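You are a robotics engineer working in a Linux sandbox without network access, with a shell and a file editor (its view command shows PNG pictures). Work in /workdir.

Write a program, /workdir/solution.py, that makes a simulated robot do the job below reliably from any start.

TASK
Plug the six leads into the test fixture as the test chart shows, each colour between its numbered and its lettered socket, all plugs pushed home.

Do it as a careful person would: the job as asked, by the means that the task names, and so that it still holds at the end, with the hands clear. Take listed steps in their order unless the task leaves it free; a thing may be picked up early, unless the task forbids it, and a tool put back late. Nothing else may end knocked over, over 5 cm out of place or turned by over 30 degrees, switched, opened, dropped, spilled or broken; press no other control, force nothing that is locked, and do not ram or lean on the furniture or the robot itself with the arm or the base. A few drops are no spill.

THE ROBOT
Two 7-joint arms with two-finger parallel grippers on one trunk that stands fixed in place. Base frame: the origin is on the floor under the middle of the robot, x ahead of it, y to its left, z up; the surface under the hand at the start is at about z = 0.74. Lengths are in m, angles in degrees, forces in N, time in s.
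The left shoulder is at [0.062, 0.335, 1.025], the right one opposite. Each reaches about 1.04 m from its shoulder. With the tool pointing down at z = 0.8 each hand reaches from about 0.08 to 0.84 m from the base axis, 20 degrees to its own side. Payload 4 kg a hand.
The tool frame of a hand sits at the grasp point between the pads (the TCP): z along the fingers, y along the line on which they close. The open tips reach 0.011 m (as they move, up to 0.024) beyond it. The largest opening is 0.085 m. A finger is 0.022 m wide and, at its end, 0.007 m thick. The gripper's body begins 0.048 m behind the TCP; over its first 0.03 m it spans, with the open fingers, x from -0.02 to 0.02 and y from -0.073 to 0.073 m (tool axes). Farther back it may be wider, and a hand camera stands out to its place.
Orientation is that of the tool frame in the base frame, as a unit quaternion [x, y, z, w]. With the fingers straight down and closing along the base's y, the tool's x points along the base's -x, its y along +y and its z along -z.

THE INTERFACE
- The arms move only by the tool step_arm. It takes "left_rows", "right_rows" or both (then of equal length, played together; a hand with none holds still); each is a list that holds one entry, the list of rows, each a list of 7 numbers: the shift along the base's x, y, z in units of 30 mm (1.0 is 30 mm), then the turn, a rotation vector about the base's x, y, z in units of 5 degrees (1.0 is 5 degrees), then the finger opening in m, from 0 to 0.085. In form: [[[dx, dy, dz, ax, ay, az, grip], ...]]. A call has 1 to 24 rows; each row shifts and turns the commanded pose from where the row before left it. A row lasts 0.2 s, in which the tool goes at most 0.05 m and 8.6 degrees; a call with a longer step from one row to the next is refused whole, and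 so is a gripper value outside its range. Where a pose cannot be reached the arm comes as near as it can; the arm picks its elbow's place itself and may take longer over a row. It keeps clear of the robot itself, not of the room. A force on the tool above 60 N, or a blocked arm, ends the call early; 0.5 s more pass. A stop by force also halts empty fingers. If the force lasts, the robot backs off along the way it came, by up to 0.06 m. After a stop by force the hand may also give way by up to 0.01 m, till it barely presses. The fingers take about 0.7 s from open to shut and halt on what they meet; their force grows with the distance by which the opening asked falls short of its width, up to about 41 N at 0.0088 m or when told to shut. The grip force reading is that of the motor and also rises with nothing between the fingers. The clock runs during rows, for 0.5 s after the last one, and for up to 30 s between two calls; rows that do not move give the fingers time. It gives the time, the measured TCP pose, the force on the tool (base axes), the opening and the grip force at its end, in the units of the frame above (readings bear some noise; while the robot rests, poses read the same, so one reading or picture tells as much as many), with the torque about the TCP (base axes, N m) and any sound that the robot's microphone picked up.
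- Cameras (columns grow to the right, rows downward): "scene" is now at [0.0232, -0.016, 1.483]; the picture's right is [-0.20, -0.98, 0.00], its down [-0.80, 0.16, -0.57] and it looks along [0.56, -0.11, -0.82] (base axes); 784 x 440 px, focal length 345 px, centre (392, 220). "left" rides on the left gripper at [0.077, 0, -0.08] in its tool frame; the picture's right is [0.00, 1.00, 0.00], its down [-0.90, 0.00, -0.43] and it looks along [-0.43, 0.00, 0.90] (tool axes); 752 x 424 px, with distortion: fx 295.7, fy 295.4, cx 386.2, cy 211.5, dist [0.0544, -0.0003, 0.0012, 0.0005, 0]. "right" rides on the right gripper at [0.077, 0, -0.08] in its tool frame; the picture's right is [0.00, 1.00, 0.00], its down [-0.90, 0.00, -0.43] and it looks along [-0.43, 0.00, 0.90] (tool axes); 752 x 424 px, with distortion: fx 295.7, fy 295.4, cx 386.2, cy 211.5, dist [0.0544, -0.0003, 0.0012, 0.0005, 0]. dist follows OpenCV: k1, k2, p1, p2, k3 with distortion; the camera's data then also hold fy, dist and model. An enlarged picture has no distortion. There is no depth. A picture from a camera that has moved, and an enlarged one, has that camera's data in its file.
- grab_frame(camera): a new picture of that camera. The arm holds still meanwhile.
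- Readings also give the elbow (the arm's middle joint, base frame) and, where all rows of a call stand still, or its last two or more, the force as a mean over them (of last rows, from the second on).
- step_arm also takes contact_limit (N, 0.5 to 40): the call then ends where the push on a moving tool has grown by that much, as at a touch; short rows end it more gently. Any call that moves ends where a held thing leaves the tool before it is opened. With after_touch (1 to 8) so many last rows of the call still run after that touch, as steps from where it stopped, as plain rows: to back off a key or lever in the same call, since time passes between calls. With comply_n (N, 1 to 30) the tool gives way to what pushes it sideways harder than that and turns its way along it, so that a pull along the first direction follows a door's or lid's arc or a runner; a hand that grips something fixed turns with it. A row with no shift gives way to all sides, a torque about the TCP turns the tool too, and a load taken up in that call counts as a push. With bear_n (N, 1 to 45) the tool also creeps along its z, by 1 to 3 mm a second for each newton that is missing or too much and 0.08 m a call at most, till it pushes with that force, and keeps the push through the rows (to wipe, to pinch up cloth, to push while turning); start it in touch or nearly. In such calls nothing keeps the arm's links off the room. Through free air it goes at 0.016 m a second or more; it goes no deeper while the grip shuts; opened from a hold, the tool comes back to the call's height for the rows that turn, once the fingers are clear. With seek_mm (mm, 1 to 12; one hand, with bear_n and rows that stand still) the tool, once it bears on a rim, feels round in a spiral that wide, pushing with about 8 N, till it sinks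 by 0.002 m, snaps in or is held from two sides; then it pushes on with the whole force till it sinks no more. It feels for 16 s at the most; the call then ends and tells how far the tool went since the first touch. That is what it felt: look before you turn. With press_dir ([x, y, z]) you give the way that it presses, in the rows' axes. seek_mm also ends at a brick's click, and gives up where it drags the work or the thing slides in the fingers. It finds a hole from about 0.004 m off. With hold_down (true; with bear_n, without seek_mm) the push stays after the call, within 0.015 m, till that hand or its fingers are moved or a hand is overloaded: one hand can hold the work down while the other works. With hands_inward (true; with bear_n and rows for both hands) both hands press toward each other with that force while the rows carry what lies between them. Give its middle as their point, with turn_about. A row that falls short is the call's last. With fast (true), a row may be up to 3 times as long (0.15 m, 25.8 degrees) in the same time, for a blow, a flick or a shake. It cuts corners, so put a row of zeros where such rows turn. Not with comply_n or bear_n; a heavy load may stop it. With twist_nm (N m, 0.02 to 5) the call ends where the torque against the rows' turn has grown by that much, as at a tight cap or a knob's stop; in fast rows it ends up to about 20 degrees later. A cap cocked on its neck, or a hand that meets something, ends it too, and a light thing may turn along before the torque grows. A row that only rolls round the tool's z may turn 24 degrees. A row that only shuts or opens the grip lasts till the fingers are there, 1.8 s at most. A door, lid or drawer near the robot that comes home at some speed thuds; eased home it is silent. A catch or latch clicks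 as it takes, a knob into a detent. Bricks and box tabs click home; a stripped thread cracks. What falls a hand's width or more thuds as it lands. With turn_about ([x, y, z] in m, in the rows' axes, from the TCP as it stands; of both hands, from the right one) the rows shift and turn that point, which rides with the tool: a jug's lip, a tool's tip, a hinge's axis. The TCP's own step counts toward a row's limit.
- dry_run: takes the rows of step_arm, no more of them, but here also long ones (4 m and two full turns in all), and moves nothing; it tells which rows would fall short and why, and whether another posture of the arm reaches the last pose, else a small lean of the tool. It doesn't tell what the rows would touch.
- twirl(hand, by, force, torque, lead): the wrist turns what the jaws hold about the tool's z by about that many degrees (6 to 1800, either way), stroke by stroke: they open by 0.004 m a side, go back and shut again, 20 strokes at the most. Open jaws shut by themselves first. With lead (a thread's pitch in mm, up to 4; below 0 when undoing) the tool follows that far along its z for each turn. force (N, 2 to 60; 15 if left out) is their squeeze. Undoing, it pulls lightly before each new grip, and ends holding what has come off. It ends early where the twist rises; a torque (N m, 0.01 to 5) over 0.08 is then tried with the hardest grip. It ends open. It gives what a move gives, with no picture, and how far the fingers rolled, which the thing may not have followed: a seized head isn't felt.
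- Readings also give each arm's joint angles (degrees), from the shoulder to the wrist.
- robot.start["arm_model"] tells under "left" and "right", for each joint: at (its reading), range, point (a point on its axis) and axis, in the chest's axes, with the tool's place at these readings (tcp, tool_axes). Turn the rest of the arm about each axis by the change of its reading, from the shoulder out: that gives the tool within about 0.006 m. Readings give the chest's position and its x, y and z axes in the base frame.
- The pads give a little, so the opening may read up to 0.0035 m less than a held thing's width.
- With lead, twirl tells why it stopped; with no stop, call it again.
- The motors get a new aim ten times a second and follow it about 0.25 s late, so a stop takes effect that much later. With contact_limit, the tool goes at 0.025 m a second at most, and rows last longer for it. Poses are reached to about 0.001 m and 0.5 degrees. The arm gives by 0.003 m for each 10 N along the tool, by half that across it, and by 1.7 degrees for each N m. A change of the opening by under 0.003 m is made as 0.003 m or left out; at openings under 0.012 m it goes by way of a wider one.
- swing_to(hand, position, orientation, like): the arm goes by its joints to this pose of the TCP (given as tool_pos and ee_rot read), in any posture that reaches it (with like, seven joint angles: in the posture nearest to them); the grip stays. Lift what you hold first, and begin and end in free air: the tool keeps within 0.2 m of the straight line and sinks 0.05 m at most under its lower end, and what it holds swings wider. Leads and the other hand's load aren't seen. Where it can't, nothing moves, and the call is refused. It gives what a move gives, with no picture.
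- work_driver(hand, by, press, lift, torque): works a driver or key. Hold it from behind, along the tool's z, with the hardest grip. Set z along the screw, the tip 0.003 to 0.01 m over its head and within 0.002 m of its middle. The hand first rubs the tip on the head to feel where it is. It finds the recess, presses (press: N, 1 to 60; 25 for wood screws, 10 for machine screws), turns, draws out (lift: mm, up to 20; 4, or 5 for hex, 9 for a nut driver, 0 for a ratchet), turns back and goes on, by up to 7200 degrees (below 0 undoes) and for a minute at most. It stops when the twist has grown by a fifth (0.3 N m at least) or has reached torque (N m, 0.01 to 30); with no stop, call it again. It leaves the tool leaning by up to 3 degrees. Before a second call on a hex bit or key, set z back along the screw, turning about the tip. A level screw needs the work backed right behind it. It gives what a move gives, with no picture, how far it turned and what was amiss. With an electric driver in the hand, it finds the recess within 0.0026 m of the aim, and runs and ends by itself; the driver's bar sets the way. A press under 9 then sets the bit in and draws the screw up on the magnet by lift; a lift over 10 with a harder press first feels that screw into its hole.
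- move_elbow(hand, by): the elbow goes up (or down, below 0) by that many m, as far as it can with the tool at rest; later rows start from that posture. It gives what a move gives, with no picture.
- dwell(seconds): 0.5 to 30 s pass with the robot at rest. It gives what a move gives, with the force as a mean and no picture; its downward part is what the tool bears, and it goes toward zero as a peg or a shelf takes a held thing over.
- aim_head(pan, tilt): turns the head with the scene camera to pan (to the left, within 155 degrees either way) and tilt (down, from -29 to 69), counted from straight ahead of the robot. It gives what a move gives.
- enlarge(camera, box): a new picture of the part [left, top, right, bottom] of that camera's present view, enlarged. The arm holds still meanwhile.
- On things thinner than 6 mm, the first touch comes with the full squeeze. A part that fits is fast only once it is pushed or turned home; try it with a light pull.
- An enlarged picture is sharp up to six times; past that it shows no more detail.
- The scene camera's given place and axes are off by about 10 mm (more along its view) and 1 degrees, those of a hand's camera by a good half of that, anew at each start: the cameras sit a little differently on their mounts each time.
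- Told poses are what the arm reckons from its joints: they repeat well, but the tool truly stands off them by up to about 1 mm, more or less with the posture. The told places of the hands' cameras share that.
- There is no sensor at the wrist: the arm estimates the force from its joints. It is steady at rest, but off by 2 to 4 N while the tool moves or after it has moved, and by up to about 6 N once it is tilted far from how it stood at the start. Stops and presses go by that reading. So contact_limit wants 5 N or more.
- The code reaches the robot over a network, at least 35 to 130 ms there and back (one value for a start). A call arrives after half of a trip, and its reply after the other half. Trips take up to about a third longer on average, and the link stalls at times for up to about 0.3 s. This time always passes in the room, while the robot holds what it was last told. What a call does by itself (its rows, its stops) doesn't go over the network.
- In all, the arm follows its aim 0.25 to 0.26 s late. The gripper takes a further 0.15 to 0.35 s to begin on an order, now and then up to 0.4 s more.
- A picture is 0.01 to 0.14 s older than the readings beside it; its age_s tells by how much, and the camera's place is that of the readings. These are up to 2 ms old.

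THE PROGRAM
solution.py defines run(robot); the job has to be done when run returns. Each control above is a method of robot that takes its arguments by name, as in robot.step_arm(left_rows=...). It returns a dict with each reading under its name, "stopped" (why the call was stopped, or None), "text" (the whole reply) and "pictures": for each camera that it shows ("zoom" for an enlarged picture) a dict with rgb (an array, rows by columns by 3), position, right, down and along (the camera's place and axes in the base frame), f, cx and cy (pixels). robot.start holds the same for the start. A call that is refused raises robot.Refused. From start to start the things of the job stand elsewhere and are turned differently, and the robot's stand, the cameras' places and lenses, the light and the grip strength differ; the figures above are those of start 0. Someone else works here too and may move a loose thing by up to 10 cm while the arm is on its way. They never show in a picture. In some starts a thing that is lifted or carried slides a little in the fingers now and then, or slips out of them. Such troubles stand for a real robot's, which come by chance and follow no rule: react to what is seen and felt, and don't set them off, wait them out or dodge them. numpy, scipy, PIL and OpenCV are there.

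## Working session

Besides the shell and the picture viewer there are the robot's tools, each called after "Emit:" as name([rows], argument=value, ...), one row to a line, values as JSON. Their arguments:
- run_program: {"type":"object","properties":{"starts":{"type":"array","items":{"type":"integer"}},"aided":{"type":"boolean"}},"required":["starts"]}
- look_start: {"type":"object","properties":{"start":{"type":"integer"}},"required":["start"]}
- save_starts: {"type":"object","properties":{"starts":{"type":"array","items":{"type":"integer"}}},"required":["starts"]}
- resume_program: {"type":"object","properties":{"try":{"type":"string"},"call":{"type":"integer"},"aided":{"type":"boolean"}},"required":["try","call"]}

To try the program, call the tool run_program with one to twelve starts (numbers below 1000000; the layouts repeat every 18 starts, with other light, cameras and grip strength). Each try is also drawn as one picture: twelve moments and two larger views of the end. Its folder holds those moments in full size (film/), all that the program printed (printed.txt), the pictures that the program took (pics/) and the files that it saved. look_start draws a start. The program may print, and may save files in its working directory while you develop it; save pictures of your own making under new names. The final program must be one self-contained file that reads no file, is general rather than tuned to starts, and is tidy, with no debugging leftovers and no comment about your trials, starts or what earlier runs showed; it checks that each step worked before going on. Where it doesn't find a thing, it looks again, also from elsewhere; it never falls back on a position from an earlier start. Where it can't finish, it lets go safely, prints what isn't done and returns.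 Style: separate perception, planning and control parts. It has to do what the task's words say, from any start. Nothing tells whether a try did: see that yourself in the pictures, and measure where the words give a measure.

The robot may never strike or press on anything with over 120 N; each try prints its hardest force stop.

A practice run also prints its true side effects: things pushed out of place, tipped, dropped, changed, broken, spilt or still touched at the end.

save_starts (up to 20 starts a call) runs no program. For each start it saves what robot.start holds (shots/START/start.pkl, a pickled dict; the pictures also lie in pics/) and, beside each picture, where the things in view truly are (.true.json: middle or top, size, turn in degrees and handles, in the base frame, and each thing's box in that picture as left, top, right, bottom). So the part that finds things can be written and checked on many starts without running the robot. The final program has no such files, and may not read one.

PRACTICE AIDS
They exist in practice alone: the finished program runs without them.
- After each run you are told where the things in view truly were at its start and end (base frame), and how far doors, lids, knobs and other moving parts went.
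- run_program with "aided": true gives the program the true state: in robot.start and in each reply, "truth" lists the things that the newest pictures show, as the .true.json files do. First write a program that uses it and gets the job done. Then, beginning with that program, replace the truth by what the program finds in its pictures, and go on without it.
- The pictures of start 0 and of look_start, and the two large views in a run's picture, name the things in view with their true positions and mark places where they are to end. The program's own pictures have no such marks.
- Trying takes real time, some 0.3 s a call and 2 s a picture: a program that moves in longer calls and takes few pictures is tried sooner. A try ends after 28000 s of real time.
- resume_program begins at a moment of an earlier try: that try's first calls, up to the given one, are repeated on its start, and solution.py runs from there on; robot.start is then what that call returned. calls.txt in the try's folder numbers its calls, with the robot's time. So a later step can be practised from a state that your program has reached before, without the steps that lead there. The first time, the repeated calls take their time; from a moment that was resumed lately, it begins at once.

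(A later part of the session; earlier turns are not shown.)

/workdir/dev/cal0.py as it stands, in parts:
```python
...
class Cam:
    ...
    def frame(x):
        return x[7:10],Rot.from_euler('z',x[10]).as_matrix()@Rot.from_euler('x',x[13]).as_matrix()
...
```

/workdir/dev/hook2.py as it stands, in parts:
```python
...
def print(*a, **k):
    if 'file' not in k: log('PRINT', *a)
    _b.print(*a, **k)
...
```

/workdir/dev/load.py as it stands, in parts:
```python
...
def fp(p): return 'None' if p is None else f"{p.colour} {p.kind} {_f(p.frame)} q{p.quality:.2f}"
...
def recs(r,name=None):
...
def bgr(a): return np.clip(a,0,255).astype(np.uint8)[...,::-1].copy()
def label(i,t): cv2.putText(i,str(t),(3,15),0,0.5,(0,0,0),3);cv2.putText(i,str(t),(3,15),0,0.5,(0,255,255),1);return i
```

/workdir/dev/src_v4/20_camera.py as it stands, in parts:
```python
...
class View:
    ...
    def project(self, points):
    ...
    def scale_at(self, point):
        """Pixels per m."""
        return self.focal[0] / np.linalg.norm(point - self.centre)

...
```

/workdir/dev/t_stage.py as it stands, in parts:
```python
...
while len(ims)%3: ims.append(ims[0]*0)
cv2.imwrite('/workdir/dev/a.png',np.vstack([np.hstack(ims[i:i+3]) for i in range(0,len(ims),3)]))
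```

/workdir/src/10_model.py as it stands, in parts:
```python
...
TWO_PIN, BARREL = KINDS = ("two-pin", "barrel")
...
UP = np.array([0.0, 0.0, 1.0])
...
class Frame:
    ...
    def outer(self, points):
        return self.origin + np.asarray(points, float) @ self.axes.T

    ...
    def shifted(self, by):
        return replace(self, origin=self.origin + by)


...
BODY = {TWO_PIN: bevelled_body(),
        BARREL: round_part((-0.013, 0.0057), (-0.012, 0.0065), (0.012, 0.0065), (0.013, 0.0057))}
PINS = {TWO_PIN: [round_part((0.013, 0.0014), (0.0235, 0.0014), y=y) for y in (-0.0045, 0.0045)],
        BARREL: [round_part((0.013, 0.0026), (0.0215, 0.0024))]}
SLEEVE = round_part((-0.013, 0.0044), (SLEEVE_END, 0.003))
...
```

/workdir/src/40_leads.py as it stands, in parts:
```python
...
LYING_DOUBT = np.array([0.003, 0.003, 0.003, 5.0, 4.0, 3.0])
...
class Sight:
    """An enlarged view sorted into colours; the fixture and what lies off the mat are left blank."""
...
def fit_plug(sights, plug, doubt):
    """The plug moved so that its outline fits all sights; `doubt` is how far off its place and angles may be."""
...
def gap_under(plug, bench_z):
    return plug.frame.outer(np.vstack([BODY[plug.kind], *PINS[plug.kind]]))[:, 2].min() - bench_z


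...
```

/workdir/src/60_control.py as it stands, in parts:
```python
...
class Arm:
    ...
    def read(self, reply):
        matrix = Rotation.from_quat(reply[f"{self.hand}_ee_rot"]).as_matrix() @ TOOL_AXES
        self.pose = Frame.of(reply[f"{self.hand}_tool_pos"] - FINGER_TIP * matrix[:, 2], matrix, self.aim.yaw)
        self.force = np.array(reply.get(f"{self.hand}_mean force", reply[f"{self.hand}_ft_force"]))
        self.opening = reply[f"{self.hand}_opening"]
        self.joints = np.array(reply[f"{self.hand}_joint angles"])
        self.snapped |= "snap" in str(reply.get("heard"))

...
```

```bash
cd /workdir; cat src/50_plan.py src/55_grasp.py
```

```text
# ======================================================================================
# Planning: where the arms can go
# ======================================================================================

CAMERA_PLACE = np.array([-0.078, 0.0, 0.103])  # a hand's camera, in the hand's Frame
CAMERA_SIGHT = np.array([0.43, 0.0, -0.903])
PARK_POSTURE = (-32, 15, 0, 100, 0, 65, 140)


def park_pose(hand):
    return Frame(np.array([0.4, 0.55 * SIDE[hand], 0.98]), 70.0 * SIDE[hand])


class Reach:
    """Which poses one arm can take with its elbow up.

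    The last joint's stops lie about where the hand heads straight away from the shoulder, so from
    there a hand can turn nearly all the way round to its own side, but only a little to the other.
    """

    def __init__(self, start, hand):
        model = start["arm_model"][hand]
        shoulder, elbow, wrist = np.array(model["point"])[[1, 3, 5]]
        self.hand, self.side = hand, SIDE[hand]
        self.shoulder = start["chest position"] + shoulder
        self.upper, self.lower = np.linalg.norm(elbow - shoulder), np.linalg.norm(wrist - elbow)
        self.hand_length = np.linalg.norm(model["tcp"] - wrist) + FINGER_TIP

    def span(self, pose):
        return pose.outer(self.hand_length * UP) - self.shoulder

    def wound(self, pose):
        """The same pose, with its yaw counted as this arm would come to it."""
        middle = bearing(self.span(pose)) + 145.0 * self.side
        return replace(pose, yaw=middle + wrap(pose.yaw - middle))

    def allows(self, *poses, spare=0.008):
        return all(self.allows_one(pose, spare) for pose in poses)

    def allows_one(self, pose, spare):
        span = self.span(pose)
        length = np.linalg.norm(span)
        if not 0.3 < length < self.upper + self.lower - spare or span[0] < 0.14:
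            return False
        bend = np.degrees(np.arccos((length ** 2 + self.lower ** 2 - self.upper ** 2) / (2 * length * self.lower)))
        turn = pose.yaw - bearing(span)
        turn += wrap(-bearing(span @ pose.axes) - turn)
        return 4.0 - 0.6 * min(bend, 60.0) <= self.side * turn <= 335.0


def looking_pose(target, distance, yaw, pitch, roll=0.0):
    """The hand pose whose camera looks straight at a target."""
    return Frame(target - axes(yaw, pitch, roll) @ (CAMERA_PLACE + distance * CAMERA_SIGHT), yaw, pitch, roll)


def calibration_poses(reach, fixture):
    """Poses that show the sockets with the hand turned in many ways."""
    poses = []
    for distance, yaw, pitch, roll in [(0.27, 0, 45, 0), (0.22, 35, 35, 0), (0.21, 15, 25, 20), (0.23, 5, 12, 0),
                                       (0.21, 0, 25, -20), (0.22, -25, 35, 0), (0.19, 0, 42, 0)]:
        choices = (looking_pose(fixture.outer([0, reach.side * y, 0]), distance,
                                fixture.yaw + reach.side * yaw, pitch, reach.side * roll)
                   for y in np.arange(0.04, 0.25, 0.02))
        poses += [pose for pose in choices if reach.allows(pose)][:1]
    return poses


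def close_look_poses(reach, fixture, target, turn=0.0):
    """Poses that show a place on the bench from steeply above and from behind it on both sides.

    They are turned round the place by `turn` if there is room for that.
    """
    poses, heading = [], fixture.yaw + turn
    for offset, pitch in [((-0.05, 0.0, 0.24), 3.0), ((-0.11, 0.06, 0.19), 10.0), ((-0.11, -0.06, 0.19), 10.0)]:
        for back, yaw in product(sorted(np.arange(-0.12, 0.13, 0.02), key=abs), (10.0, 30.0)):
            yaw = heading + reach.side * yaw
            camera = target + axes(heading) @ (np.array(offset) + back * np.array([-0.7, 0.7 * reach.side, 0.0]))
            pose = Frame(camera - axes(yaw, pitch + 100 * back) @ CAMERA_PLACE, yaw, pitch + 100 * back)
            if reach.allows(pose) and not (turn and (fixture.inner(pose.origin)[0] > -0.06 or abs(back) > 0.07)):
                poses.append(pose)
                break
    return close_look_poses(reach, fixture, target) if turn and len(poses) < 3 else poses


def turn_along(reach, fixture, plug):
    """By how much to turn the close looks so that they go along a plug, as the fingers will."""
    turn = (reach.side * (plug.frame.yaw - fixture.yaw) + 45) % 180 - 45
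    return reach.side * min(turn - 10, 100) * (turn > 35)


# ======================================================================================
# Planning: grasps and places
# ======================================================================================

TRAVEL_HEIGHT = 0.085  # of the finger tips over the bench: above the cords of seated plugs
SKIM_HEIGHT = 0.005  # lifted so far, a plug passes over cords that lie flat and under those that do not
OVER_THE_PLUG = 0.0135
CROSSING = 0.05  # a plug that passes its partner by more than this twists the lead into a loop
HAND_TIERS = np.array([  # height over the tips, extent ahead, behind, and to each side of the opening
    [0.000, 0.011, 0.011, 0.007], [0.012, 0.011, 0.011, 0.014], [0.036, 0.011, 0.011, 0.020],
    [0.037, 0.0195, 0.0195, 0.022], [0.070, 0.020, 0.020, 0.058], [0.085, 0.022, 0.100, 0.060],
    [0.110, 0.040, 0.105, 0.060]])


@dataclass(frozen=True, eq=False)
class Grasp:
    pose: Frame
    opening: float  # on the way down
    widths: tuple  # between which the fingers should come to rest
    cost: float
    entry: tuple = (0.0, 0.0, 0.0)  # from where the fingers come in, brushing aside what they meet
    by_cord: bool = False

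    @property
    def landing(self):
        return self.pose.shifted(self.entry)

    @property
    def ploughs(self):
        return 0 < self.entry[2] < OVER_THE_PLUG


def off_the_bench(pose, opening, bench_z):
    """The pose drawn back along its fingers as far as it takes to keep their tips above the bench."""
    half = opening / 2 + FINGER_THICKNESS
    lowest = pose.outer(box_part((-FINGER_HALF_WIDTH, FINGER_HALF_WIDTH), (-half, half), (0,)))[:, 2].min()
    return pose.shifted(max(bench_z + 0.0005 - lowest, 0) / pose.axes[2, 2] * pose.axes[:, 2])


def grasp_at(plug, along, pitch, lift, gap, cost, turn=0.0):
    """A grasp `along` a plug's axis from the middle of its body, the tips `lift` over its underside."""
    on_body = along + FINGER_HALF_WIDTH > -BODY_HALF_LENGTH
    width, height = (BODY_WIDTH[plug.kind], 2 * BODY_HALF_HEIGHT)[::-1 if plug.on_edge else 1]
    lean = wrap(2 * plug.frame.roll - 180 * plug.on_edge) / 2
    frame = replace(plug.frame, roll=np.clip(lean, -25, 25) * on_body)
    askew = np.radians(abs(lean - frame.roll))
    across = width * np.cos(askew) + height * np.sin(askew) if on_body else 0.009
    tips = np.array([along, 0.0, lift + FINGER_HALF_WIDTH * np.sin(np.radians(abs(pitch))) - height / 2])
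    widths = (width - 0.002, width + 0.0015) if on_body else (0.001, 0.0105)
    return Grasp(frame.carry(Frame(tips, turn, pitch)), across + 2 * gap, widths, cost)


def plugging_grasps(plug):
    """Grasps that leave the fingers clear of the fixture when the plug is home."""
    return [grasp_at(plug, along - back, pitch, lift, gap, cost + 1200 * back + 1500 * lift - 1200 * gap)
            for (pitch, along, cost), back, lift, gap
            in product([(12, -0.005, 0), (19, -0.004, 2), (26, -0.003, 8), (3, -0.0095, 6)],
                       (0.0, 0.004), (0.001, 0.0045), (0.005, 0.0025))
            if pitch < 15 or back + lift < 0.002 or (plug.kind == TWO_PIN and pitch < 20)
            if pitch < 5 or (lift < 0.002 and pitch < 20) or plug.kind == TWO_PIN]


def giving_grasps(plug):
    """Grasps on the front of a plug that stands on its edge; they leave the rest of it for the other hand."""
    return [grasp_at(plug, 0.014, pitch, lift, gap, 1000 * (abs(lift - 0.002) - gap), turn)
            for (pitch, turn), lift, gap in product([(-10, 0), (10, 180)], (0.002, 0.005), (0.005, 0.0025))]


def pressing_grasps(plug):
    """Grasps for a plug that is already set into its socket, where the fingers can reach right past it."""
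    return [grasp_at(plug, -0.006, pitch, -0.004, 0.005, 0.0) for pitch in (12, 19, 26, 33)]


def shoulder_grasps(plug):
    """Grasps on the sleeve of a plug that is set into its socket; they push on the back of its body."""
    return [grasp_at(plug, -0.0275, pitch, 0.0015 - 0.00038 * pitch, 0.007, 0.0) for pitch in (5, 12, 19, 26)]


def shifting_grasps(plug):
    """Grasps that are good enough to move a plug about, by its body or its sleeve."""
    return [grasp_at(plug, along, pitch, lift, gap,
                     100 * abs(along + 0.003) + 0.1 * abs(pitch) + 1000 * (lift - gap) + turn / 30, turn)
            for along, pitch, lift, gap, turn in product((0.014, 0.006, -0.003, -0.016, -0.028),
                                                         (0, 15, 30, -15), (0.0006, 0.0045), (0.005, 0.0025), (0, 180))
            if lift < 0.002 or pitch == 0]


def cord_grasps(cord):
    """Grasps for drawing a plug along by its cord."""
    return [Grasp(Frame(frame.origin - 0.006 * UP, frame.yaw + turn, pitch), 0.008 + 2 * gap, (0.001, 0.0055),
                  6 + index + 0.1 * abs(pitch) + 0.1 * abs(frame.pitch) - 1000 * gap + turn / 30, by_cord=True)
            for (index, frame), pitch, gap, turn in product(enumerate(cord), (0, 15), (0.005, 0.0025), (0, 180))]


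def snag_area(pose, opening, tops):
    """How many square mm of other things the fingers would pinch or, counted for less, come down on."""
    x, y, z = Frame(pose.origin, pose.yaw).inner(tops).T
    slope = np.tan(np.radians(pose.pitch))
    lean = np.minimum(z, 0.035) * slope
    met = ((np.abs(x + lean / 2) < FINGER_HALF_WIDTH + 0.001 + np.abs(lean) / 2) & (z > x * slope)
           & (np.abs(y) < opening / 2 + FINGER_THICKNESS + 0.001))
    trodden = (np.abs(y) > opening / 2 + 0.001) & (z < 0.004)
    return (met * np.where(trodden, 0.25, 1.0)).sum()


def hand_meets(pose, opening, points, margin=0.003):
    """How many of these points lie within the hand."""
    x, y, z = pose.inner(points).T
    ahead, behind, aside = (np.interp(z + margin, HAND_TIERS[:, 0], extent) + margin for extent in HAND_TIERS.T[1:])
    return ((z > -margin) & (x < ahead) & (x > -behind) & (np.abs(y) < opening / 2 + aside)).sum()


def hindrance(grasp, clutter):
    """The snag area of a grasp, with the way in that it takes."""
    def descent(pose, tops):
        return snag_area(pose, grasp.opening, tops) + 4 * hand_meets(pose, grasp.opening, clutter.solids, 0.0)

    landing = descent(grasp.landing, clutter.tops)
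    if not any(grasp.entry):
        return landing
    if grasp.ploughs:
        return landing + 0.025 * sum(descent(grasp.pose.shifted(t * np.array(grasp.entry)), clutter.tops) for t in (0.0, 0.5))
    return landing + descent(grasp.pose, clutter.tops[clutter.tops[:, 2] < grasp.landing.origin[2] + 0.011])


def entries(grasp):
    """A grasp as reached from any side over the plug's top, or low along the plug so that the fingers plough their way."""
    high = [(shift + OVER_THE_PLUG * UP, 8) for shift in level_shifts((0.012, 0.024, 0.036), 8)]
    low = [(axes(grasp.pose.yaw) @ shift + 0.001 * UP, 10) for shift in level_shifts((0.014, 0.024, 0.034, 0.044), 2)]
    return [replace(grasp, entry=tuple(entry), cost=grasp.cost + cost + 200 * np.hypot(*entry[:2])) for entry, cost in high + low]


def level_shifts(lengths, count):
    return [length * axes(yaw)[:, 0] for length in lengths for yaw in np.arange(count) * 360 / count]


class Planner:
    """Decides which hand takes a plug, how, and where to."""

    def __init__(self, reach, fixture, chart, seated):
        self.reach, self.fixture, self.chart, self.seated = reach, fixture, chart, seated
        self.bench = bench_frame(fixture)

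    def raised(self, pose, height=TRAVEL_HEIGHT):
        return replace(pose, origin=np.r_[pose.origin[:2], self.bench.origin[2] + height])

    def seat(self, name, x=HOME_X):
        """A plug's frame in line with its socket, within the fixture's frame."""
        return Frame(np.array([x, SOCKET_Y[self.chart[name]], 0.0]))

    def set_in(self, name, fixture):
        """A plug as it stands in its socket before it is pushed home."""
        return Plug(*name, fixture.carry(self.seat(name, PROUD_X)))

    def showing_pose(self, hand, name):
        """A pose before a plug's socket in which the hand's camera has the mat behind the plug."""
        poses = [self.raised(self.fixture.carry(replace(self.seat(name, x), pitch=pitch)))
                 for x, pitch in ((-0.145, 0.0), (-0.18, 4.0), (-0.22, 9.0))]
        return next((pose for pose in poses if self.reach[hand].allows(pose)), poses[-1])

    def obstacles(self):
        """Points of the fixture and of the seated plugs, with the space under them."""
        ys = np.arange(-FIXTURE_HALF_WIDTH - 0.02, FIXTURE_HALF_WIDTH + 0.021, 0.006)
        parts = [box_part((0.0,), ys, np.arange(0.0, FIXTURE_HEIGHT + 0.005, 0.008)),
                 box_part(np.arange(0.0, FIXTURE_DEPTH, 0.015), ys[::3], (0.06, FIXTURE_HEIGHT + 0.005))]
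        parts += [box_part(np.arange(-0.032, 0, 0.008), self.seat(name).origin[1] + np.array([-0.009, 0.0, 0.009]),
                           np.arange(0.002, 0.06, 0.008)) for name in self.seated]
        return self.bench.outer(np.vstack(parts))

    def workable(self, hand, grasps):
        """Those of the grasps that a hand can come down to, with the wrist wound as it has to be."""
        reach, obstacles = self.reach[hand], self.obstacles()
        for grasp in grasps:
            grasp = replace(grasp, pose=reach.wound(off_the_bench(grasp.pose, grasp.opening, self.bench.origin[2])))
            if (reach.allows(grasp.pose, self.raised(grasp.pose), self.raised(grasp.landing))
                    and not any(hand_meets(pose, grasp.opening, obstacles) for pose in (grasp.pose, grasp.landing))):
                yield grasp

    def meeting(self, hand):
        """Where a plug changes hands: its frame as if it lay flat in this hand, which leans to its own side."""
        return self.bench.carry(Frame(np.array([-0.13, 0.0, 0.15]), roll=-45.0 * SIDE[hand]))

    def giving_pose(self, hand, held):
        return self.reach[hand].wound(self.meeting(hand).carry(replace(held.frame, roll=0.0).inverse))

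    def taking_grasp(self, hand, name):
        return grasp_at(Plug(*name, self.meeting(hand)), -0.007, 12, 0.0, 0.007, 0.0)

    def ways_in(self, hand, plug, grasps=None):
        """The grasps with which a hand can take a plug to its socket or, if it stands on its edge, to the other hand."""
        if plug.on_edge and not any(self.ways_in(OTHER[hand], self.set_in(plug.name, self.fixture))):
            return
        for grasp in self.workable(hand, grasps or (giving_grasps if plug.on_edge else plugging_grasps)(plug)):
            held = as_held(plug, grasp.pose)
            home = self.fixture.carry(self.seat(plug.name)).carry(held.frame.inverse)
            goals = [self.giving_pose(hand, held)] if plug.on_edge else [home.shifted(0.02 * self.fixture.axes[:, 0]), self.raised(home)]
            if abs(grasp.pose.yaw - goals[0].yaw) < 185 and self.reach[hand].allows(*goals):
                yield grasp

    def hands_for(self, plug, only_shifting=False):
        """The hands that can do something with a plug: those that can plug it in, else those best placed to shift it."""
        def strain(hand, *frames):
            return sum(np.linalg.norm(self.reach[hand].span(frame)) for frame in frames)

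        able = [hand for hand in HANDS if not only_shifting and any(self.ways_in(hand, plug))]
        if able:
            return sorted(able, key=lambda hand: strain(hand, plug.frame, self.fixture.carry(self.seat(plug.name))))
        level = Frame(plug.frame.origin, plug.frame.yaw)
        strains = {hand: strain(hand, level) + abs(self.reach[hand].wound(level).yaw) / 600
                   - any(self.workable(hand, shifting_grasps(plug))) for hand in HANDS}
        return [hand for hand in sorted(strains, key=strains.get) if strains[hand] < min(strains.values()) + 0.15]

    def freest(self, hand, grasps, clutter, tried):
        """The grasp that other things hinder least and that is unlike those `tried` in vain; None if there is none."""
        def trouble(grasp):
            alike = sum(np.linalg.norm([grasp.pose.origin - old.pose.origin, grasp.landing.origin - old.landing.origin]) < 0.012
                        for old in tried)
            ploughs_again = grasp.ploughs and any(old.ploughs for old in tried[-2:])
            return grasp.cost + hindrance(grasp, clutter) + 12 * alike + 100 * ploughs_again

        grasps = list(grasps)
        if all(trouble(grasp) > grasp.cost + 5 for grasp in grasps):
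            grasps += [entering for grasp in grasps for entering in entries(grasp)]
        return next(self.workable(hand, sorted(grasps, key=trouble)), None)

    def way_out(self, hand, plug, grasp, clutter, to_stay):
        """Where the hand skims with a gripped plug: from under other cords and, if it is to stay there, well clear of all."""
        skimming = replace(grasp, pose=grasp.pose.shifted(SKIM_HEIGHT * UP), entry=(0.0, 0.0, 0.0))
        over = clutter.tops[clutter.tops[:, 2] > plug.frame.origin[2] + 0.004]
        ahead = axes(bearing(plug.frame.origin - grasp.pose.origin) if grasp.by_cord else plug.frame.yaw)[:, 0]

        def depth(shift):
            return self.fixture.inner(plug.frame.origin + shift)[0]

        def possible(shift):
            back_the_way_in = shift @ grasp.entry >= 0.7 * np.linalg.norm(shift) * np.hypot(*grasp.entry[:2])
            return depth(shift) <= max(depth(0.0), -0.05) and (shift @ ahead <= 0 if grasp.by_cord else back_the_way_in)

        def trouble(shift):
            x, y, _ = Frame(plug.frame.origin + shift, plug.frame.yaw).inner(clutter.tops if to_stay else over).T
            near = ramp(np.abs(x + 0.003), 0.036, 0.016) * ramp(np.abs(y), 0.036 if to_stay else 0.016, 0.008)
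            brushed = np.mean([snag_area(skimming.pose.shifted(t * shift), grasp.widths[1], over) for t in (0.3, 0.65, 1.0)])
            return near.sum() + brushed + 600 * np.linalg.norm(shift + 0.015 * ahead) + 5000 * to_stay * max(depth(shift) + 0.08, 0)

        shifts = filter(possible, level_shifts(np.arange(0.025 if to_stay else 0.005, 0.07, 0.01), 16))
        ends = (replace(skimming, pose=skimming.pose.shifted(shift)) for shift in sorted(shifts, key=trouble))
        return next(self.workable(hand, ends), skimming).pose

    def overlap(self, plug, places):
        """How far a plug at these places would lie on the wrong side of its partner's socket."""
        own, other = (self.seat(name).origin[1] for name in (plug.name, plug.partner))
        return (self.fixture.inner(places)[..., 1] - other) * np.sign(other - own)

    def in_the_way(self, plug, layout):
        """Whether a plug's partner would have to cross it, and there is room to lay it out of the way."""
        if self.overlap(plug, plug.frame.origin) < CROSSING:
            return False
        place = next(self.resting_places(plug, layout)).origin
        return self.overlap(plug, place) < 0 and layout.room_at(plug.colour, [[place]]).item() > 0.02

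    def other_end(self, plug, layout):
        """Where the other end of a plug's lead is; as far as that is not known, beside the plug."""
        if plug.partner in self.seated:
            return self.fixture.outer(self.seat(plug.partner).origin)
        return layout.plugs.get(plug.partner, plug).frame.origin

    def resting_places(self, plug, layout, least_move=0.0):
        """Frames for laying a plug down, the freest and nearest first, each heading as the cord will trail there."""
        places = self.bench.outer(box_part(np.arange(layout.mat_edge + 0.05, -0.085, 0.01), np.arange(-0.42, 0.42, 0.01),
                                           (BODY_HALF_HEIGHT,)))
        other = self.other_end(plug, layout)
        bend = layout.bend(plug, other)
        moves, apart, to_go = (np.linalg.norm((places - point)[:, :2], axis=1) for point
                               in (plug.frame.origin, other, self.fixture.outer(self.seat(plug.name, -0.11).origin)))
        kink = wrap(plug.frame.yaw - bearing(plug.frame.origin - bend))
        headings = bearing((places - bend).T) + kink * np.exp(-moves / 0.1)
        room = layout.room_at(plug.colour, np.linspace(places, bend, 28)[:-3])
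        cost = (moves + 5 * np.maximum(least_move - moves, 0) + 0.3 * to_go - 15 * np.minimum(room[0], 0.04)
                + np.linspace(0.15, 0.06, len(room)) @ ramp(room, 0.012, 0.0)
                + 3 * np.maximum(apart - 0.75 * CORD_LENGTH, 0) + 10 * np.maximum(0.06 - apart, 0)
                + 10 * np.maximum(self.overlap(plug, places) + 0.07, 0))
        return (Frame(places[index], headings[index]) for index in np.argsort(cost))

    def resting_pose(self, hand, plug, grasp, places, tip_over):
        """The hand pose that lays a held plug on the first of these places from which it can be plugged in.

        A plug that stands on its edge is rolled by `tip_over`, so that it falls flat.
        """
        hold = plug.frame.relate(grasp.pose)
        fallback = None
        for place in places:
            trailing = wrap(place.yaw - self.fixture.yaw)
            for most in (80, 60, 40, 20, 0):
                laid = Frame(place.origin, self.fixture.yaw + np.clip(trailing, -most, most))
                pose = replace(laid, roll=(90 + tip_over) * plug.on_edge).carry(hold)
                laying = next(self.workable(hand, [replace(grasp, pose=pose, entry=(0.0, 0.0, 0.0))]), None)
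                if laying and abs(laying.pose.yaw - grasp.pose.yaw - (laid.yaw - wrap(plug.frame.yaw))) < 90:
                    fallback = fallback or laying.pose
                    if self.surely_pluggable(replace(plug, frame=replace(laid, yaw=laid.yaw + 0.7 * wrap(place.yaw - laid.yaw)))):
                        return laying.pose
                    break
        return fallback

    def surely_pluggable(self, plug):
        """Whether a plug could be plugged in from here even if its cord pulled it aside a little."""
        strays = [replace(plug, frame=plug.frame.carry(Frame(np.array([0.0, y, 0.0]), 500 * y))) for y in (-0.025, 0.025)]
        return any(all(any(self.ways_in(hand, stray, [grasp_at(stray, -0.005, 19, 0.001, 0.005, 0)])) for stray in strays)
                   for hand in HANDS)
```

```bash
cd /workdir; cat src/60_control.py; cat dev/build.sh dev/hook.py dev/hook2.py dev/t_meas.py dev/x_hook.py dev/load.py dev/ed.py
```

```text
# ======================================================================================
# Control
# ======================================================================================

TOOL_AXES = np.diag([-1.0, 1.0, -1.0])  # the robot's tool frame within a hand's Frame
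ROW_SHIFT, ROW_TURN, MOST_ROWS = 0.03, 5.0, 24
TOUCH = 10.0  # N; clearly more than the force reading wanders
STIFFNESS, MOST_STRAIN = 2000.0, 0.024  # N/m with which an arm gives under its own push, and how far it may give


def tool_pose(pose):
    """The TCP's place and rotation for a pose of the finger tips."""
    return pose.outer(FINGER_TIP * UP), Rotation.from_matrix(pose.axes @ TOOL_AXES)


def path_rows(start, poses, opening, step, turn):
    """Rows for step_arm that lead through these poses, at most `step` m and `turn` degrees each.

    How the hand leans is blended apart from its yaw, so that the wrist does not swing out as it turns.
    """
    def state(pose):
        return np.r_[pose.origin, pose.yaw, Rotation.from_matrix(pose.axes @ axes(-pose.yaw)).as_rotvec(degrees=True)]

    path = [state(start)]
    for pose in poses:
        change = state(pose) - path[-1]
        count = max(1, np.linalg.norm(change[:3]) / step, (abs(change[3]) + np.linalg.norm(change[4:])) / turn)
        path += list(np.linspace(path[-1], state(pose), int(np.ceil(count)) + 1)[1:])
    tools = [tool_pose(Frame.of(at[:3], Rotation.from_rotvec(at[4:], degrees=True).as_matrix() @ axes(at[3]))) for at in path]
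    return [np.r_[(p1 - p0) / ROW_SHIFT, (r1 * r0.inv()).as_rotvec(degrees=True) / ROW_TURN, opening].tolist()
            for (p0, r0), (p1, r1) in zip(tools, tools[1:])]


class Arm:
    """One arm. `aim` is the pose that it was told to take, `pose` the one that it reads."""

    def __init__(self, robot, hand):
        self.robot, self.hand = robot, hand
        self.aim, self.snapped = Frame(np.zeros(3)), False
        self.read(robot.start)
        self.aim, self.idle_force = self.pose, self.force
        self.grip = min(self.opening, WIDE_OPEN)

    def read(self, reply):
        matrix = Rotation.from_quat(reply[f"{self.hand}_ee_rot"]).as_matrix() @ TOOL_AXES
        self.pose = Frame.of(reply[f"{self.hand}_tool_pos"] - FINGER_TIP * matrix[:, 2], matrix, self.aim.yaw)
        self.force = np.array(reply.get(f"{self.hand}_mean force", reply[f"{self.hand}_ft_force"]))
        self.opening = reply[f"{self.hand}_opening"]
        self.joints = np.array(reply[f"{self.hand}_joint angles"])
        self.snapped |= "snap" in str(reply.get("heard"))

    def play(self, rows, **options):
        """Runs rows; False if they were cut short, which leaves the aim where the arm stands."""
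        for first in range(0, len(rows), MOST_ROWS):
            reply = self.robot.step_arm(**{f"{self.hand}_rows": [rows[first:first + MOST_ROWS]]}, **options)
            self.read(reply)
            if reply["stopped"] or "out of reach" in reply["text"]:
                self.aim = self.pose
                return False
        return True

    def try_move(self, *poses, step=0.04, turn=8.0, **options):
        rows = path_rows(self.aim, poses, self.grip, step, turn)
        self.aim = poses[-1]
        return self.play(rows, **options)

    def gets_to(self, *poses, **pace):
        """Moves, and tells whether the hand has really arrived."""
        if self.try_move(*poses, **pace) and self.distance_to(poses[-1]) > 0.003:
            self.aim = self.pose
            self.try_move(poses[-1], step=0.01)
        return self.distance_to(poses[-1]) < 0.006

    def move(self, *poses, **pace):
        if not self.gets_to(*poses, **pace):
            raise Setback(f"the {self.hand} hand did not get where it was sent")

    def lower_to(self, pose):
        """Comes down to a pose, the last stretch slowly and no further than to a touch."""
        if self.aim.origin[2] > pose.origin[2] + 0.03:
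            self.try_move(pose, step=0.012)
        else:
            self.aim = self.pose
            above = pose.shifted(min(self.pose.origin[2] - pose.origin[2], 0.015) * UP)
            self.try_move(above, pose, step=0.005, contact_limit=TOUCH)
        if self.distance_to(pose) > 0.0045:
            raise Setback("the fingers came down on something")

    def push(self, ahead, furthest, force):
        """Pushes step by step until a snap is heard, the force is reached, or the hand is at `furthest` or off its line."""
        longest = 0.007
        while not self.snapped and (self.aim.origin - self.pose.origin) @ ahead < MOST_STRAIN:
            missing, way = force - (self.idle_force - self.force) @ ahead, furthest.origin - self.pose.origin
            if missing < 1.0 or way @ ahead <= 0 or (np.linalg.norm(np.cross(way, ahead)) > 0.004 and missing < force - 15):
                break
            if not self.try_move(self.aim.shifted(np.clip(missing / STIFFNESS, 0.0015, longest) * ahead), step=0.003):
                break
            longest = 0.004

    def ease_off(self, ahead):
        for _ in range(2):
            self.try_move(self.aim.shifted((self.pose.origin - self.aim.origin) @ ahead * ahead), step=0.008)

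    def distance_to(self, pose):
        """How far off a pose the hand is, counting a degree as 1 mm."""
        return max(np.linalg.norm(self.pose.origin - pose.origin), np.abs(self.pose.angles - pose.angles).max() / 1000)

    def can_follow(self, *poses):
        rows = path_rows(self.aim, poses, self.grip, 0.25, 45.0)
        if len(rows) > MOST_ROWS:
            return False
        return "fall short" not in self.robot.dry_run(**{f"{self.hand}_rows": [rows]})["text"]

    def hold_still(self, rows=2, **options):
        return self.play([[0.0] * 6 + [self.grip]] * rows, **options)

        self.grip = float(opening)
        self.hold_still()

    def swing(self, pose, posture):
        """Goes to a pose by the joints, ending in the posture nearest to the one given."""
        place, rotation = tool_pose(pose)
        reply = self.robot.swing_to(hand=self.hand, position=place.tolist(),
                                    orientation=rotation.as_quat().tolist(), like=list(posture))
        self.aim = pose
        self.read(reply)
        self.aim = self.pose


class Camera:
    """Takes pictures with one camera and applies what is known about its mount and colour cast."""

    def __init__(self, robot, name, arm=None):
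        self.robot, self.name, self.arm = robot, name, arm
        self.mount, self.balance = np.zeros(6), np.ones(3)
        self.whole = robot.start["pictures"][name]
        self.pose_at_whole = arm and arm.pose

    def look(self):
        self.whole = self.robot.grab_frame(camera=self.name)["pictures"][self.name]
        self.pose_at_whole = self.arm and self.arm.pose
        return View(self.whole, self.mount, self.balance)

    def look_at(self, points):
        """An enlarged view that holds these points."""
        if self.arm:
            points = self.pose_at_whole.outer(self.arm.pose.inner(points))
        whole = View(self.whole, self.mount)
        pixels = whole.project(points)
        low = np.clip(pixels.min(0), 0, whole.size - 40)
        high = np.clip(pixels.max(0), low + 40, whole.size)
        reply = self.robot.enlarge(camera=self.name, box=[int(v) for v in (*low, *high)])
        return View(reply["pictures"]["zoom"], self.mount, self.balance)

    def turn_to(self, point):
        """Turns the head toward a point and looks."""
        sight = point - self.whole["position"]
        tilt = np.degrees(np.arctan2(-sight[2], np.hypot(*sight[:2])))
        self.robot.aim_head(pan=float(bearing(sight)), tilt=float(np.clip(tilt, 0, 68)))
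        return self.look()

#!/bin/bash
cd /workdir
if [ "$1" = final ]; then cat src/*.py > solution.py; else cat src/*.py dev/hook.py dev/hook2.py > solution.py; fi
python3 -m pyflakes solution.py 2>/dev/null; (cd /tmp && python3 -c "exec(open('/workdir/solution.py').read())") && wc -l solution.py

# ---- development recorder
import pickle as _pickle, dataclasses as _dc, time as _time, traceback as _tb
np.set_printoptions(precision=4, suppress=True, linewidth=200)
_S = dict(n=0, calls=0, clock=0.0, truth=None)
def log(*a): print(f"[{_S['calls']} {_S['clock']:.0f}s]", *a, file=open('log.txt', 'a'))
def _plain(o):
    if isinstance(o, dict):
        return {k: _plain(v) for k, v in o.items() if k not in ('rgb', 'shares', 'blank')}
    if isinstance(o, (list, tuple, set)): return type(o)(_plain(v) for v in o)
    if type(o).__name__ == 'View': return {'__c': 'View', **_plain({k: v for k, v in vars(o).items() if k in ('picture','balance','centre','axes','focal','middle','size')})}
    if isinstance(o, np.ndarray) and o.size > 3000000: return None
    if type(o).__name__ in globals() and hasattr(o, '__dict__'): return {'__c': type(o).__name__, **_plain(vars(o))}
    if callable(o): return None
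    return o
def record(name, *o):
    with open('rec.pkl', 'ab') as f: _pickle.dump((name, _S['calls'], _plain(o), _S['truth']), f)
def _watch(name, say=None):
    if name not in globals(): return
    fn = globals()[name]
    def g(*a, **k):
        t = _time.time()
        try: r = fn(*a, **k)
        except Exception as e:
            record(name, a, k, None); log(name, 'raised', repr(e)); raise
        record(name, a, k, r)
        if say: log(name, say(a, r), f'({_time.time() - t:.1f}s)')
        return r
    globals()[name] = g
class _Spy:
    def __init__(s, r): s._r = r; s.start = r.start; s.Refused = r.Refused
    def __getattr__(s, n):
        def f(**k):
            try: rep = getattr(s._r, n)(**k)
            except s.Refused as e:
                log('REFUSED', n, e); raise
            _S['calls'] += 1; _S['clock'] = rep.get('clock', _S['clock']); _S['truth'] = rep.get('truth', _S['truth'])
            for p in rep['pictures'].values(): p['n'] = _S['n']; _S['n'] += 1
            x = [l for l in rep['text'].split('\n') if not l.startswith(('left_', 'right_', 'chest', 'head ', 'clock', 'left joints', 'right joints', 'taken', 'every row', 'stops so far')) and 'times; it' not in l]
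            if x: log('  ', n, ' | '.join(x).replace('; the commanded pose is now the measured one', '')[:260])
            return rep
        return f
def _f(fr): return 'None' if fr is None else f"({fr.origin[0]*1000:.1f} {fr.origin[1]*1000:.1f} {fr.origin[2]*1000:.1f} | {fr.yaw:.1f} {fr.pitch:.1f} {fr.roll:.1f})"
def _p(p): return 'None' if p is None else f"{p.colour} {p.kind} {_f(p.frame)} q{p.quality:.2f}"
_watch('calibrate', lambda a, r: f"mount {np.round(r[0]*1000,1)} {_f(r[1])} err {r[2]:.2f} n {len(a[0])}")
_watch('fit_plug', lambda a, r: f"{len(a[0])} {_p(r)} moved {_f(a[1].frame.relate(r.frame))}" + _tr(r))
_watch('find_clutter')
_watch('measure_plug', lambda a, r: _p(r))
_watch('cord_on', lambda a, r: 'TRAPPED' if r else '-')
_watch('read_chart', lambda a, r: ' '.join(c + s for (c, k), s in r.items()))
def _tr(p):
    t = {x['name']: x for x in _S['truth'] or []}.get(f'{p.colour} {p.kind} plug')
    return '' if t is None else f" TRUE d{np.round((p.frame.origin - t['centre']) * 1000, 1)} yaw {wrap(t['yaw'] + 90):.0f} tilt {t.get('tilt')}"
def _method(cls, name, say):
    fn = getattr(cls, name)
    def g(*a, **k):
        try: r = fn(*a, **k)
        except Exception as e:
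            log(name, 'raised', repr(e)); raise
        s = say(a, r)
        if s: log(name, s)
        return r
    setattr(cls, name, g)
def _lay(a, r):
    record('layout', *a[1:], a[0].plugs)
    miss = set(a[4]) - set(a[0].plugs)
    return ' '.join(f"{p.colour[:3]}{p.kind[0]}({(a[2].inner(p.frame.origin)[0]*1000):.0f},{(a[2].inner(p.frame.origin)[1]*1000):.0f},{p.frame.yaw:.0f},q{p.quality:.1f})" for _, p in sorted(a[0].plugs.items())) + (f' MISSING {miss}' if miss else '')
_method(Layout, '__init__', _lay)
def _ord(a, r):
    o = a[0]; loose = o.loose; out = []
    while loose:
        n = min(loose, key=lambda n: o.trouble(n, loose)); out.append(('k' if n[0] == 'black' else n[0][0]) + n[1][0].upper()); loose = loose - {n}
    return 'ORDER ' + ' '.join(out) + f' {o.remainder(o.loose):.1f}'
_method(Order, '__init__', _ord)
_sp = socket_state
def socket_state(*a):
    r = _sp(*a)
    if r != HOME: log('SOCKET', a[3], r); record('socket_state', a, r)
    return r
_h = Job.handle
def _handle(s, plug, layout, aside):
    log('=====', 'aside' if aside else 'plain', _p(plug)); return _h(s, plug, layout, aside)
Job.handle = _handle
_t = Hand.take
def _take(s, plug, grasp, *a):
    log('grasp', _f(plug.frame.relate(grasp.pose)), f'open {grasp.opening*1000:.0f} yaw {grasp.pose.yaw:.0f} snag {hindrance(grasp, _S["clutter"]):.0f} entry {np.round(np.array(grasp.entry)*1000)}'); record('grasp', plug, grasp)
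    r = _t(s, plug, grasp, *a); log('took', _f(r.frame), f'{s.arm.opening*1000:.1f}'); return r
Hand.take = _take
_method(Hand, 'inspect', lambda a, r: _S.update(clutter=r[1]) or a[0].name)
_method(Planner, 'way_out', lambda a, r: f'{np.round((r.origin-a[3].pose.origin)*1000)} stay={a[5]}')
_method(Planner, 'resting_pose', lambda a, r: _f(r))
_method(Job, 'hand_over', lambda a, r: f'{r[0].name} {_f(r[1].frame)} {r[0].arm.opening*1000:.1f}')
_method(Hand, 'give_slack', lambda a, r: 'SLACK')
_ph = Hand.press_home
def _press_home(s, grasp, strain):
    _S['trace'] = []; _S['home'] = grasp.pose.origin + 0.006 * s.fixture.axes[:, 0]; log('press grasp', _f(s.fixture.relate(grasp.pose)))
    try: return _ph(s, grasp, strain)
    finally: log('press_home', ' '.join(_S.pop('trace')))
Hand.press_home = _press_home
_pi = Hand.plug_in
def _plug_in(s, held, seat):
    _S['trace'] = []; _S['home'] = s.fixture.carry(seat).carry(held.frame.relate(Frame(np.zeros(3)))).origin
    try: return _pi(s, held, seat)
    finally: log('plug_in', ' '.join(_S.pop('trace')))
Hand.plug_in = _plug_in
def _rd(a, r):
    arm = a[0]
    if 'trace' in _S:
        d = (arm.pose.origin - _S['home']) * 1000
        _S['trace'].append(f"{d[0]:.1f},{d[1]:.1f},{d[2]:.1f}/{-arm.force[0]:.0f}N" + ('*' + str(a[1]['heard']) if a[1].get('heard') else ''))
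_method(Arm, 'read', _rd)
import builtins as _b
def print(*a, **k):
    if 'file' not in k: log('PRINT', *a)
    _b.print(*a, **k)
_run = run
def run(robot):
    t = _time.time()
    try: _run(_Spy(robot))
    except Exception:
        log(_tb.format_exc()); raise
    log('real', round(_time.time() - t))
exec(open('/workdir/dev/load.py').read())
# re-measure recorded plugs; prints those that differ
for run in sys.argv[1:]:
    fx=next(recs(run,'layout'))[2][1];n=0
    for _,c,((S,p,kinds,bz),_,old),tr in recs(run,'measure_plug'):
        if old is not None and old.quality>=0.88 and old.frame.origin[2]-bz<0.0066: continue
        new=measure_plug([Sight(x.view,fx) for x in S],p,kinds,bz);n+=1
        if (old is None)!=(new is None) or (old and (np.linalg.norm(old.frame.origin-new.frame.origin)>0.0005 or np.abs(old.frame.angles-new.frame.angles).max()>3)): print(run,c,fp(old),'->',fp(new),flush=True)
    print(run,n,'checked')

def run(robot):
    np.set_printoptions(precision=3, suppress=True)
    arm = Arm(robot, "right")
    def snap(tag):
        robot.grab_frame(camera="right")
        v = View(robot.grab_frame(camera="scene")["pictures"]["scene"])
        c = v.project(arm.pose.origin + 0.03 * UP)
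        robot.enlarge(camera="scene", box=[int(c[0]-70), int(c[1]-40), int(c[0]+70), int(c[1]+40)])
        print(tag, arm.pose.origin, arm.pose.angles, arm.force, arm.opening)
    snap("start")
    top = replace(arm.pose, origin=np.r_[arm.pose.origin[:2], 0.96])
    print(arm.try_move(top, step=0.02, contact_limit=TOUCH))
    arm.hold_still()
    snap("risen")
import pickle,sys,glob,time,os
exec(''.join(open(f).read() for f in sorted(glob.glob('/workdir/src/*.py'))))
sys.path.insert(0,'/workdir/dev');from mont import montage
np.set_printoptions(precision=4,suppress=True,linewidth=170)
def _f(fr): return 'None' if fr is None else f"({fr.origin[0]*1000:.1f} {fr.origin[1]*1000:.1f} {fr.origin[2]*1000:.1f} | {fr.yaw:.1f} {fr.pitch:.1f} {fr.roll:.1f})"
fmt=_f
def fp(p): return 'None' if p is None else f"{p.colour} {p.kind} {_f(p.frame)} q{p.quality:.2f}"
class Pic(dict):
    def __missing__(s,k):
        if k!='rgb':raise KeyError(k)
        s['rgb']=cv2.imread(s['file'])[...,::-1].copy();return s['rgb']
def rundir(r): return f'/workdir/runs/{r}'
def recs(r,name=None):
    d=rundir(r);files=sorted((f for f in glob.glob(d+'/pics/*.png') if not os.path.basename(f).startswith('000')),key=lambda f:int(os.path.basename(f).split('_')[0]))
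    def un(o):
        if isinstance(o,dict):
            if '__c' in o:
                x=object.__new__(globals()[o['__c']]);x.__dict__.update({k:un(v) for k,v in o.items() if k!='__c'});return x
            if 'along' in o and 'n' in o: return Pic(o,file=files[o['n']] if o['n']<len(files) else None)
            return {k:un(v) for k,v in o.items()}
        if isinstance(o,(list,tuple,set)):return type(o)(un(v) for v in o)
        return o
    with open(d+'/rec.pkl','rb') as f:
        while True:
            try:n,c,o,t=pickle.load(f)
            except EOFError:return
            if name is None or n==name or n in name.split(','): yield n,c,un(o),{x['name']:x for x in t or []}
def bgr(a): return np.clip(a,0,255).astype(np.uint8)[...,::-1].copy()
def label(i,t): cv2.putText(i,str(t),(3,15),0,0.5,(0,0,0),3);cv2.putText(i,str(t),(3,15),0,0.5,(0,255,255),1);return i
def sub(f,a,b):
    f='/workdir/'+(f if '/' in f else f'src/{f}.py');s=open(f).read(); assert s.count(a)==1,(f,a,s.count(a)); open(f,'w').write(s.replace(a,b))
def between(f,a,b,new):
    f='/workdir/'+(f if '/' in f else f'src/{f}.py');s=open(f).read(); assert s.count(a)==1,(f,a,s.count(a)); i=s.index(a); j=s.index(b,i+1) if b else len(s); open(f,'w').write(s[:i]+new+s[j:])
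```

```bash
cd /workdir; cat dev/v3.py; cat > dev/t_roll.py <<'E'
exec(open('/workdir/dev/load.py').read())
run='016_start7'
fx=next(recs(run,'layout'))[2][1]
ims=[]
def draw(S,p,t):
    out=[]
    for s in S:
        im=bgr(s.view.rgb)
        k=2
        c=s.view.project(p.frame.outer([-0.005,0,0])).astype(int)
        h=int(0.035*s.view.scale_at(p.frame.origin))
        im=cv2.resize(im,None,fx=k,fy=k,interpolation=cv2.INTER_CUBIC)
        for part in [BODY[p.kind],SLEEVE]+PINS[p.kind]:
            cv2.polylines(im,[cv2.convexHull(np.int32(k*s.view.project(p.frame.outer(part))))],True,(0,255,255),1)
        im=cv2.getRectSubPix(im,(2*k*h,2*k*h),(float(k*c[0]),float(k*c[1])))
        out.append(label(cv2.resize(im,(260,260)),t))
    return out
for _,c,((S,p,kinds,bz),_,old),tr in recs(run,'measure_plug'):
    if p.name!=('blue',TWO_PIN) or c<500: continue
    S=[Sight(x.view,fx) for x in S]
    print(c,'old',fp(old))
    res=[]
    for roll in (0,-50,50,90):
        q=replace(old,frame=replace(old.frame,roll=roll,pitch=0.0)); q=replace(q,frame=q.frame.shifted(-gap_under(q,bz)*UP))
        f=fit_plug(S,q,LYING_DOUBT*[1,1,1,1,1,3])
        print('   ',roll,fp(f),round(1000*gap_under(f,bz),1));res.append(f)
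    if c in (556,603,650): ims+=draw(S,res[0],c)+draw(S,res[1],c)
cv2.imwrite('/workdir/dev/a.png',np.vstack([np.hstack(ims[i:i+6]) for i in range(0,len(ims),6)]))
E
time python3 dev/t_roll.py
```

```text
from load import *
PAL=np.array([[230,30,30],[255,140,0],[240,230,30],[30,80,255],[255,255,255],[0,0,0],[40,150,70]],np.float32)
def show(s): return bgr(s@PAL+(1-s.sum(-1,keepdims=True)).clip(0,1)*np.array([200,0,200]))
if __name__=='__main__':
  ims=[]
  for r in [4,11,13,16,3,14]:
    for n,c,(fx,views),T in recs(f'007_start{r}','survey'):
        for v in views:
            v.balance=v.balance*PANEL_TINT/PANEL_TINT.mean()
            ims.append(label(show(colour_shares(v.rgb)),r))
  montage(ims[4:],2,'m1.png',1)
  ims=[]
  for r in [4,11,13,16,3,14]:
    for n,c,(fx,views,name,t),T in recs(f'007_start{r}','close'):
        if name in('black two-pin plug',):
            for v in views[1:2]:
                v.balance=v.balance*PANEL_TINT/PANEL_TINT.mean()
                ims+= [label(bgr(v.rgb),r)[60:-60,150:-150],show(colour_shares(v.rgb))[60:-60,150:-150]]
  montage(ims,4,'m2.png',0.85)
556 old blue two-pin (405.0 -76.8 750.6 | 113.6 -0.0 0.0) q0.96
    0 blue two-pin (405.0 -76.8 750.6 | 113.6 -0.7 5.5) q0.96 3.3
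    -50 blue two-pin (405.0 -76.8 750.7 | 113.7 -0.5 -47.6) q0.96 0.2
    50 blue two-pin (405.1 -76.7 750.7 | 113.4 -0.7 18.0) q0.96 1.9
    90 blue two-pin (405.0 -76.8 750.8 | 113.7 -0.5 126.1) q0.96 0.0
579 old blue two-pin (405.1 -76.2 750.7 | 113.0 -0.0 0.0) q0.95
    0 blue two-pin (405.1 -76.2 750.7 | 113.0 -1.0 5.1) q0.95 3.3
    -50 blue two-pin (405.0 -76.3 750.8 | 113.1 -0.8 -48.3) q0.96 0.2
    50 blue two-pin (405.1 -76.2 750.7 | 112.8 -0.9 16.5) q0.96 2.0
    90 blue two-pin (405.0 -76.3 750.8 | 113.0 -1.1 125.5) q0.96 -0.2
603 old blue two-pin (405.2 -76.1 750.5 | 112.9 -0.0 0.0) q0.96
    0 blue two-pin (405.2 -76.2 750.6 | 112.9 -1.2 5.4) q0.96 3.2
    -50 blue two-pin (405.2 -76.2 750.7 | 112.9 -0.8 -47.5) q0.96 0.2
    50 blue two-pin (405.3 -76.1 750.6 | 112.9 -0.8 14.3) q0.96 2.2
    90 blue two-pin (405.1 -76.3 750.8 | 113.1 -0.8 125.7) q0.96 -0.1
627 old blue two-pin (406.7 -70.5 751.2 | 110.4 0.0 0.0) q0.96
    0 blue two-pin (406.7 -70.5 751.2 | 110.4 -0.1 4.3) q0.96 4.1
    -50 blue two-pin (406.7 -70.5 751.2 | 110.4 -0.1 -49.4) q0.96 0.7
    50 blue two-pin (406.8 -70.5 751.2 | 110.1 -0.5 12.7) q0.96 3.0
    90 blue two-pin (406.7 -70.5 751.2 | 110.3 -0.1 121.3) q0.96 0.4
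650 old blue two-pin (408.8 -66.2 751.4 | 107.6 -0.0 0.0) q0.96
    0 blue two-pin (408.8 -66.2 751.4 | 107.6 -0.7 3.2) q0.96 4.4
    -50 blue two-pin (408.8 -66.2 751.5 | 107.6 -0.8 -50.0) q0.96 0.8
    50 blue two-pin (408.9 -66.2 751.4 | 107.5 -0.8 12.5) q0.96 3.2
    90 blue two-pin (408.7 -66.3 751.5 | 107.8 -0.4 120.7) q0.96 0.6
673 old blue two-pin (410.9 -63.2 751.2 | 105.1 -0.0 0.0) q0.96
    0 blue two-pin (410.9 -63.3 751.2 | 105.0 -0.3 3.3) q0.96 4.2
    -50 blue two-pin (410.9 -63.3 751.2 | 105.1 -0.1 -50.1) q0.96 0.7
    50 blue two-pin (410.9 -63.3 751.4 | 105.0 -0.2 9.7) q0.96 3.6
    90 blue two-pin (410.8 -63.3 751.3 | 105.2 0.1 120.7) q0.96 0.5
697 old blue two-pin (412.7 -60.1 751.0 | 103.0 -0.0 0.0) q0.96
    0 blue two-pin (412.8 -60.1 751.0 | 103.0 -0.3 3.5) q0.96 3.9
    -50 blue two-pin (412.8 -60.1 751.0 | 102.9 -0.5 -50.0) q0.96 0.4
    50 blue two-pin (412.8 -60.1 751.1 | 102.9 -0.4 9.9) q0.96 3.2
    90 blue two-pin (412.7 -60.1 750.9 | 103.0 -0.3 120.1) q0.96 0.1
720 old blue two-pin (414.9 -58.0 750.6 | 101.3 -0.0 0.0) q0.96
    0 blue two-pin (414.9 -58.0 750.6 | 101.2 -0.5 3.3) q0.96 3.5
    -50 blue two-pin (414.9 -58.1 750.7 | 101.4 0.2 -50.1) q0.96 0.2
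    50 blue two-pin (414.9 -58.0 750.8 | 101.2 -0.0 9.5) q0.96 3.1
    90 blue two-pin (414.8 -58.1 750.7 | 101.6 0.1 120.3) q0.96 -0.1
743 old blue two-pin (415.5 -58.1 750.9 | 101.1 -0.0 0.0) q0.96
    0 blue two-pin (415.5 -58.1 750.9 | 101.0 -0.5 2.4) q0.96 4.0
    -50 blue two-pin (415.5 -58.2 751.0 | 101.0 -0.3 -50.7) q0.96 0.4
    50 blue two-pin (415.6 -58.2 751.1 | 100.9 -0.3 8.8) q0.96 3.4
    90 blue two-pin (415.4 -58.2 751.1 | 101.2 0.1 119.6) q0.96 0.2
767 old blue two-pin (418.0 -54.6 750.9 | 98.4 -0.0 0.0) q0.96
    0 blue two-pin (418.0 -54.6 750.9 | 98.5 -0.6 1.8) q0.96 4.1
    -50 blue two-pin (418.0 -54.7 751.0 | 98.5 -0.3 -51.0) q0.96 0.4
    50 blue two-pin (418.0 -54.7 751.1 | 98.5 -0.2 8.0) q0.96 3.5
    90 blue two-pin (417.9 -54.7 751.0 | 98.8 -0.0 120.0) q0.96 0.2
791 old blue two-pin (421.1 -49.6 751.3 | 95.4 -0.0 0.0) q0.96
    0 blue two-pin (421.1 -49.6 751.4 | 95.3 -0.7 1.9) q0.96 4.5
    -50 blue two-pin (421.1 -49.6 751.4 | 95.4 -0.7 -51.2) q0.96 0.7
    50 blue two-pin (421.1 -49.6 751.6 | 95.2 -0.6 9.0) q0.96 3.8
    90 blue two-pin (421.1 -49.7 751.3 | 95.6 -0.2 119.9) q0.96 0.5
real	0m10.702s
user	0m10.789s
sys	0m0.322s
```

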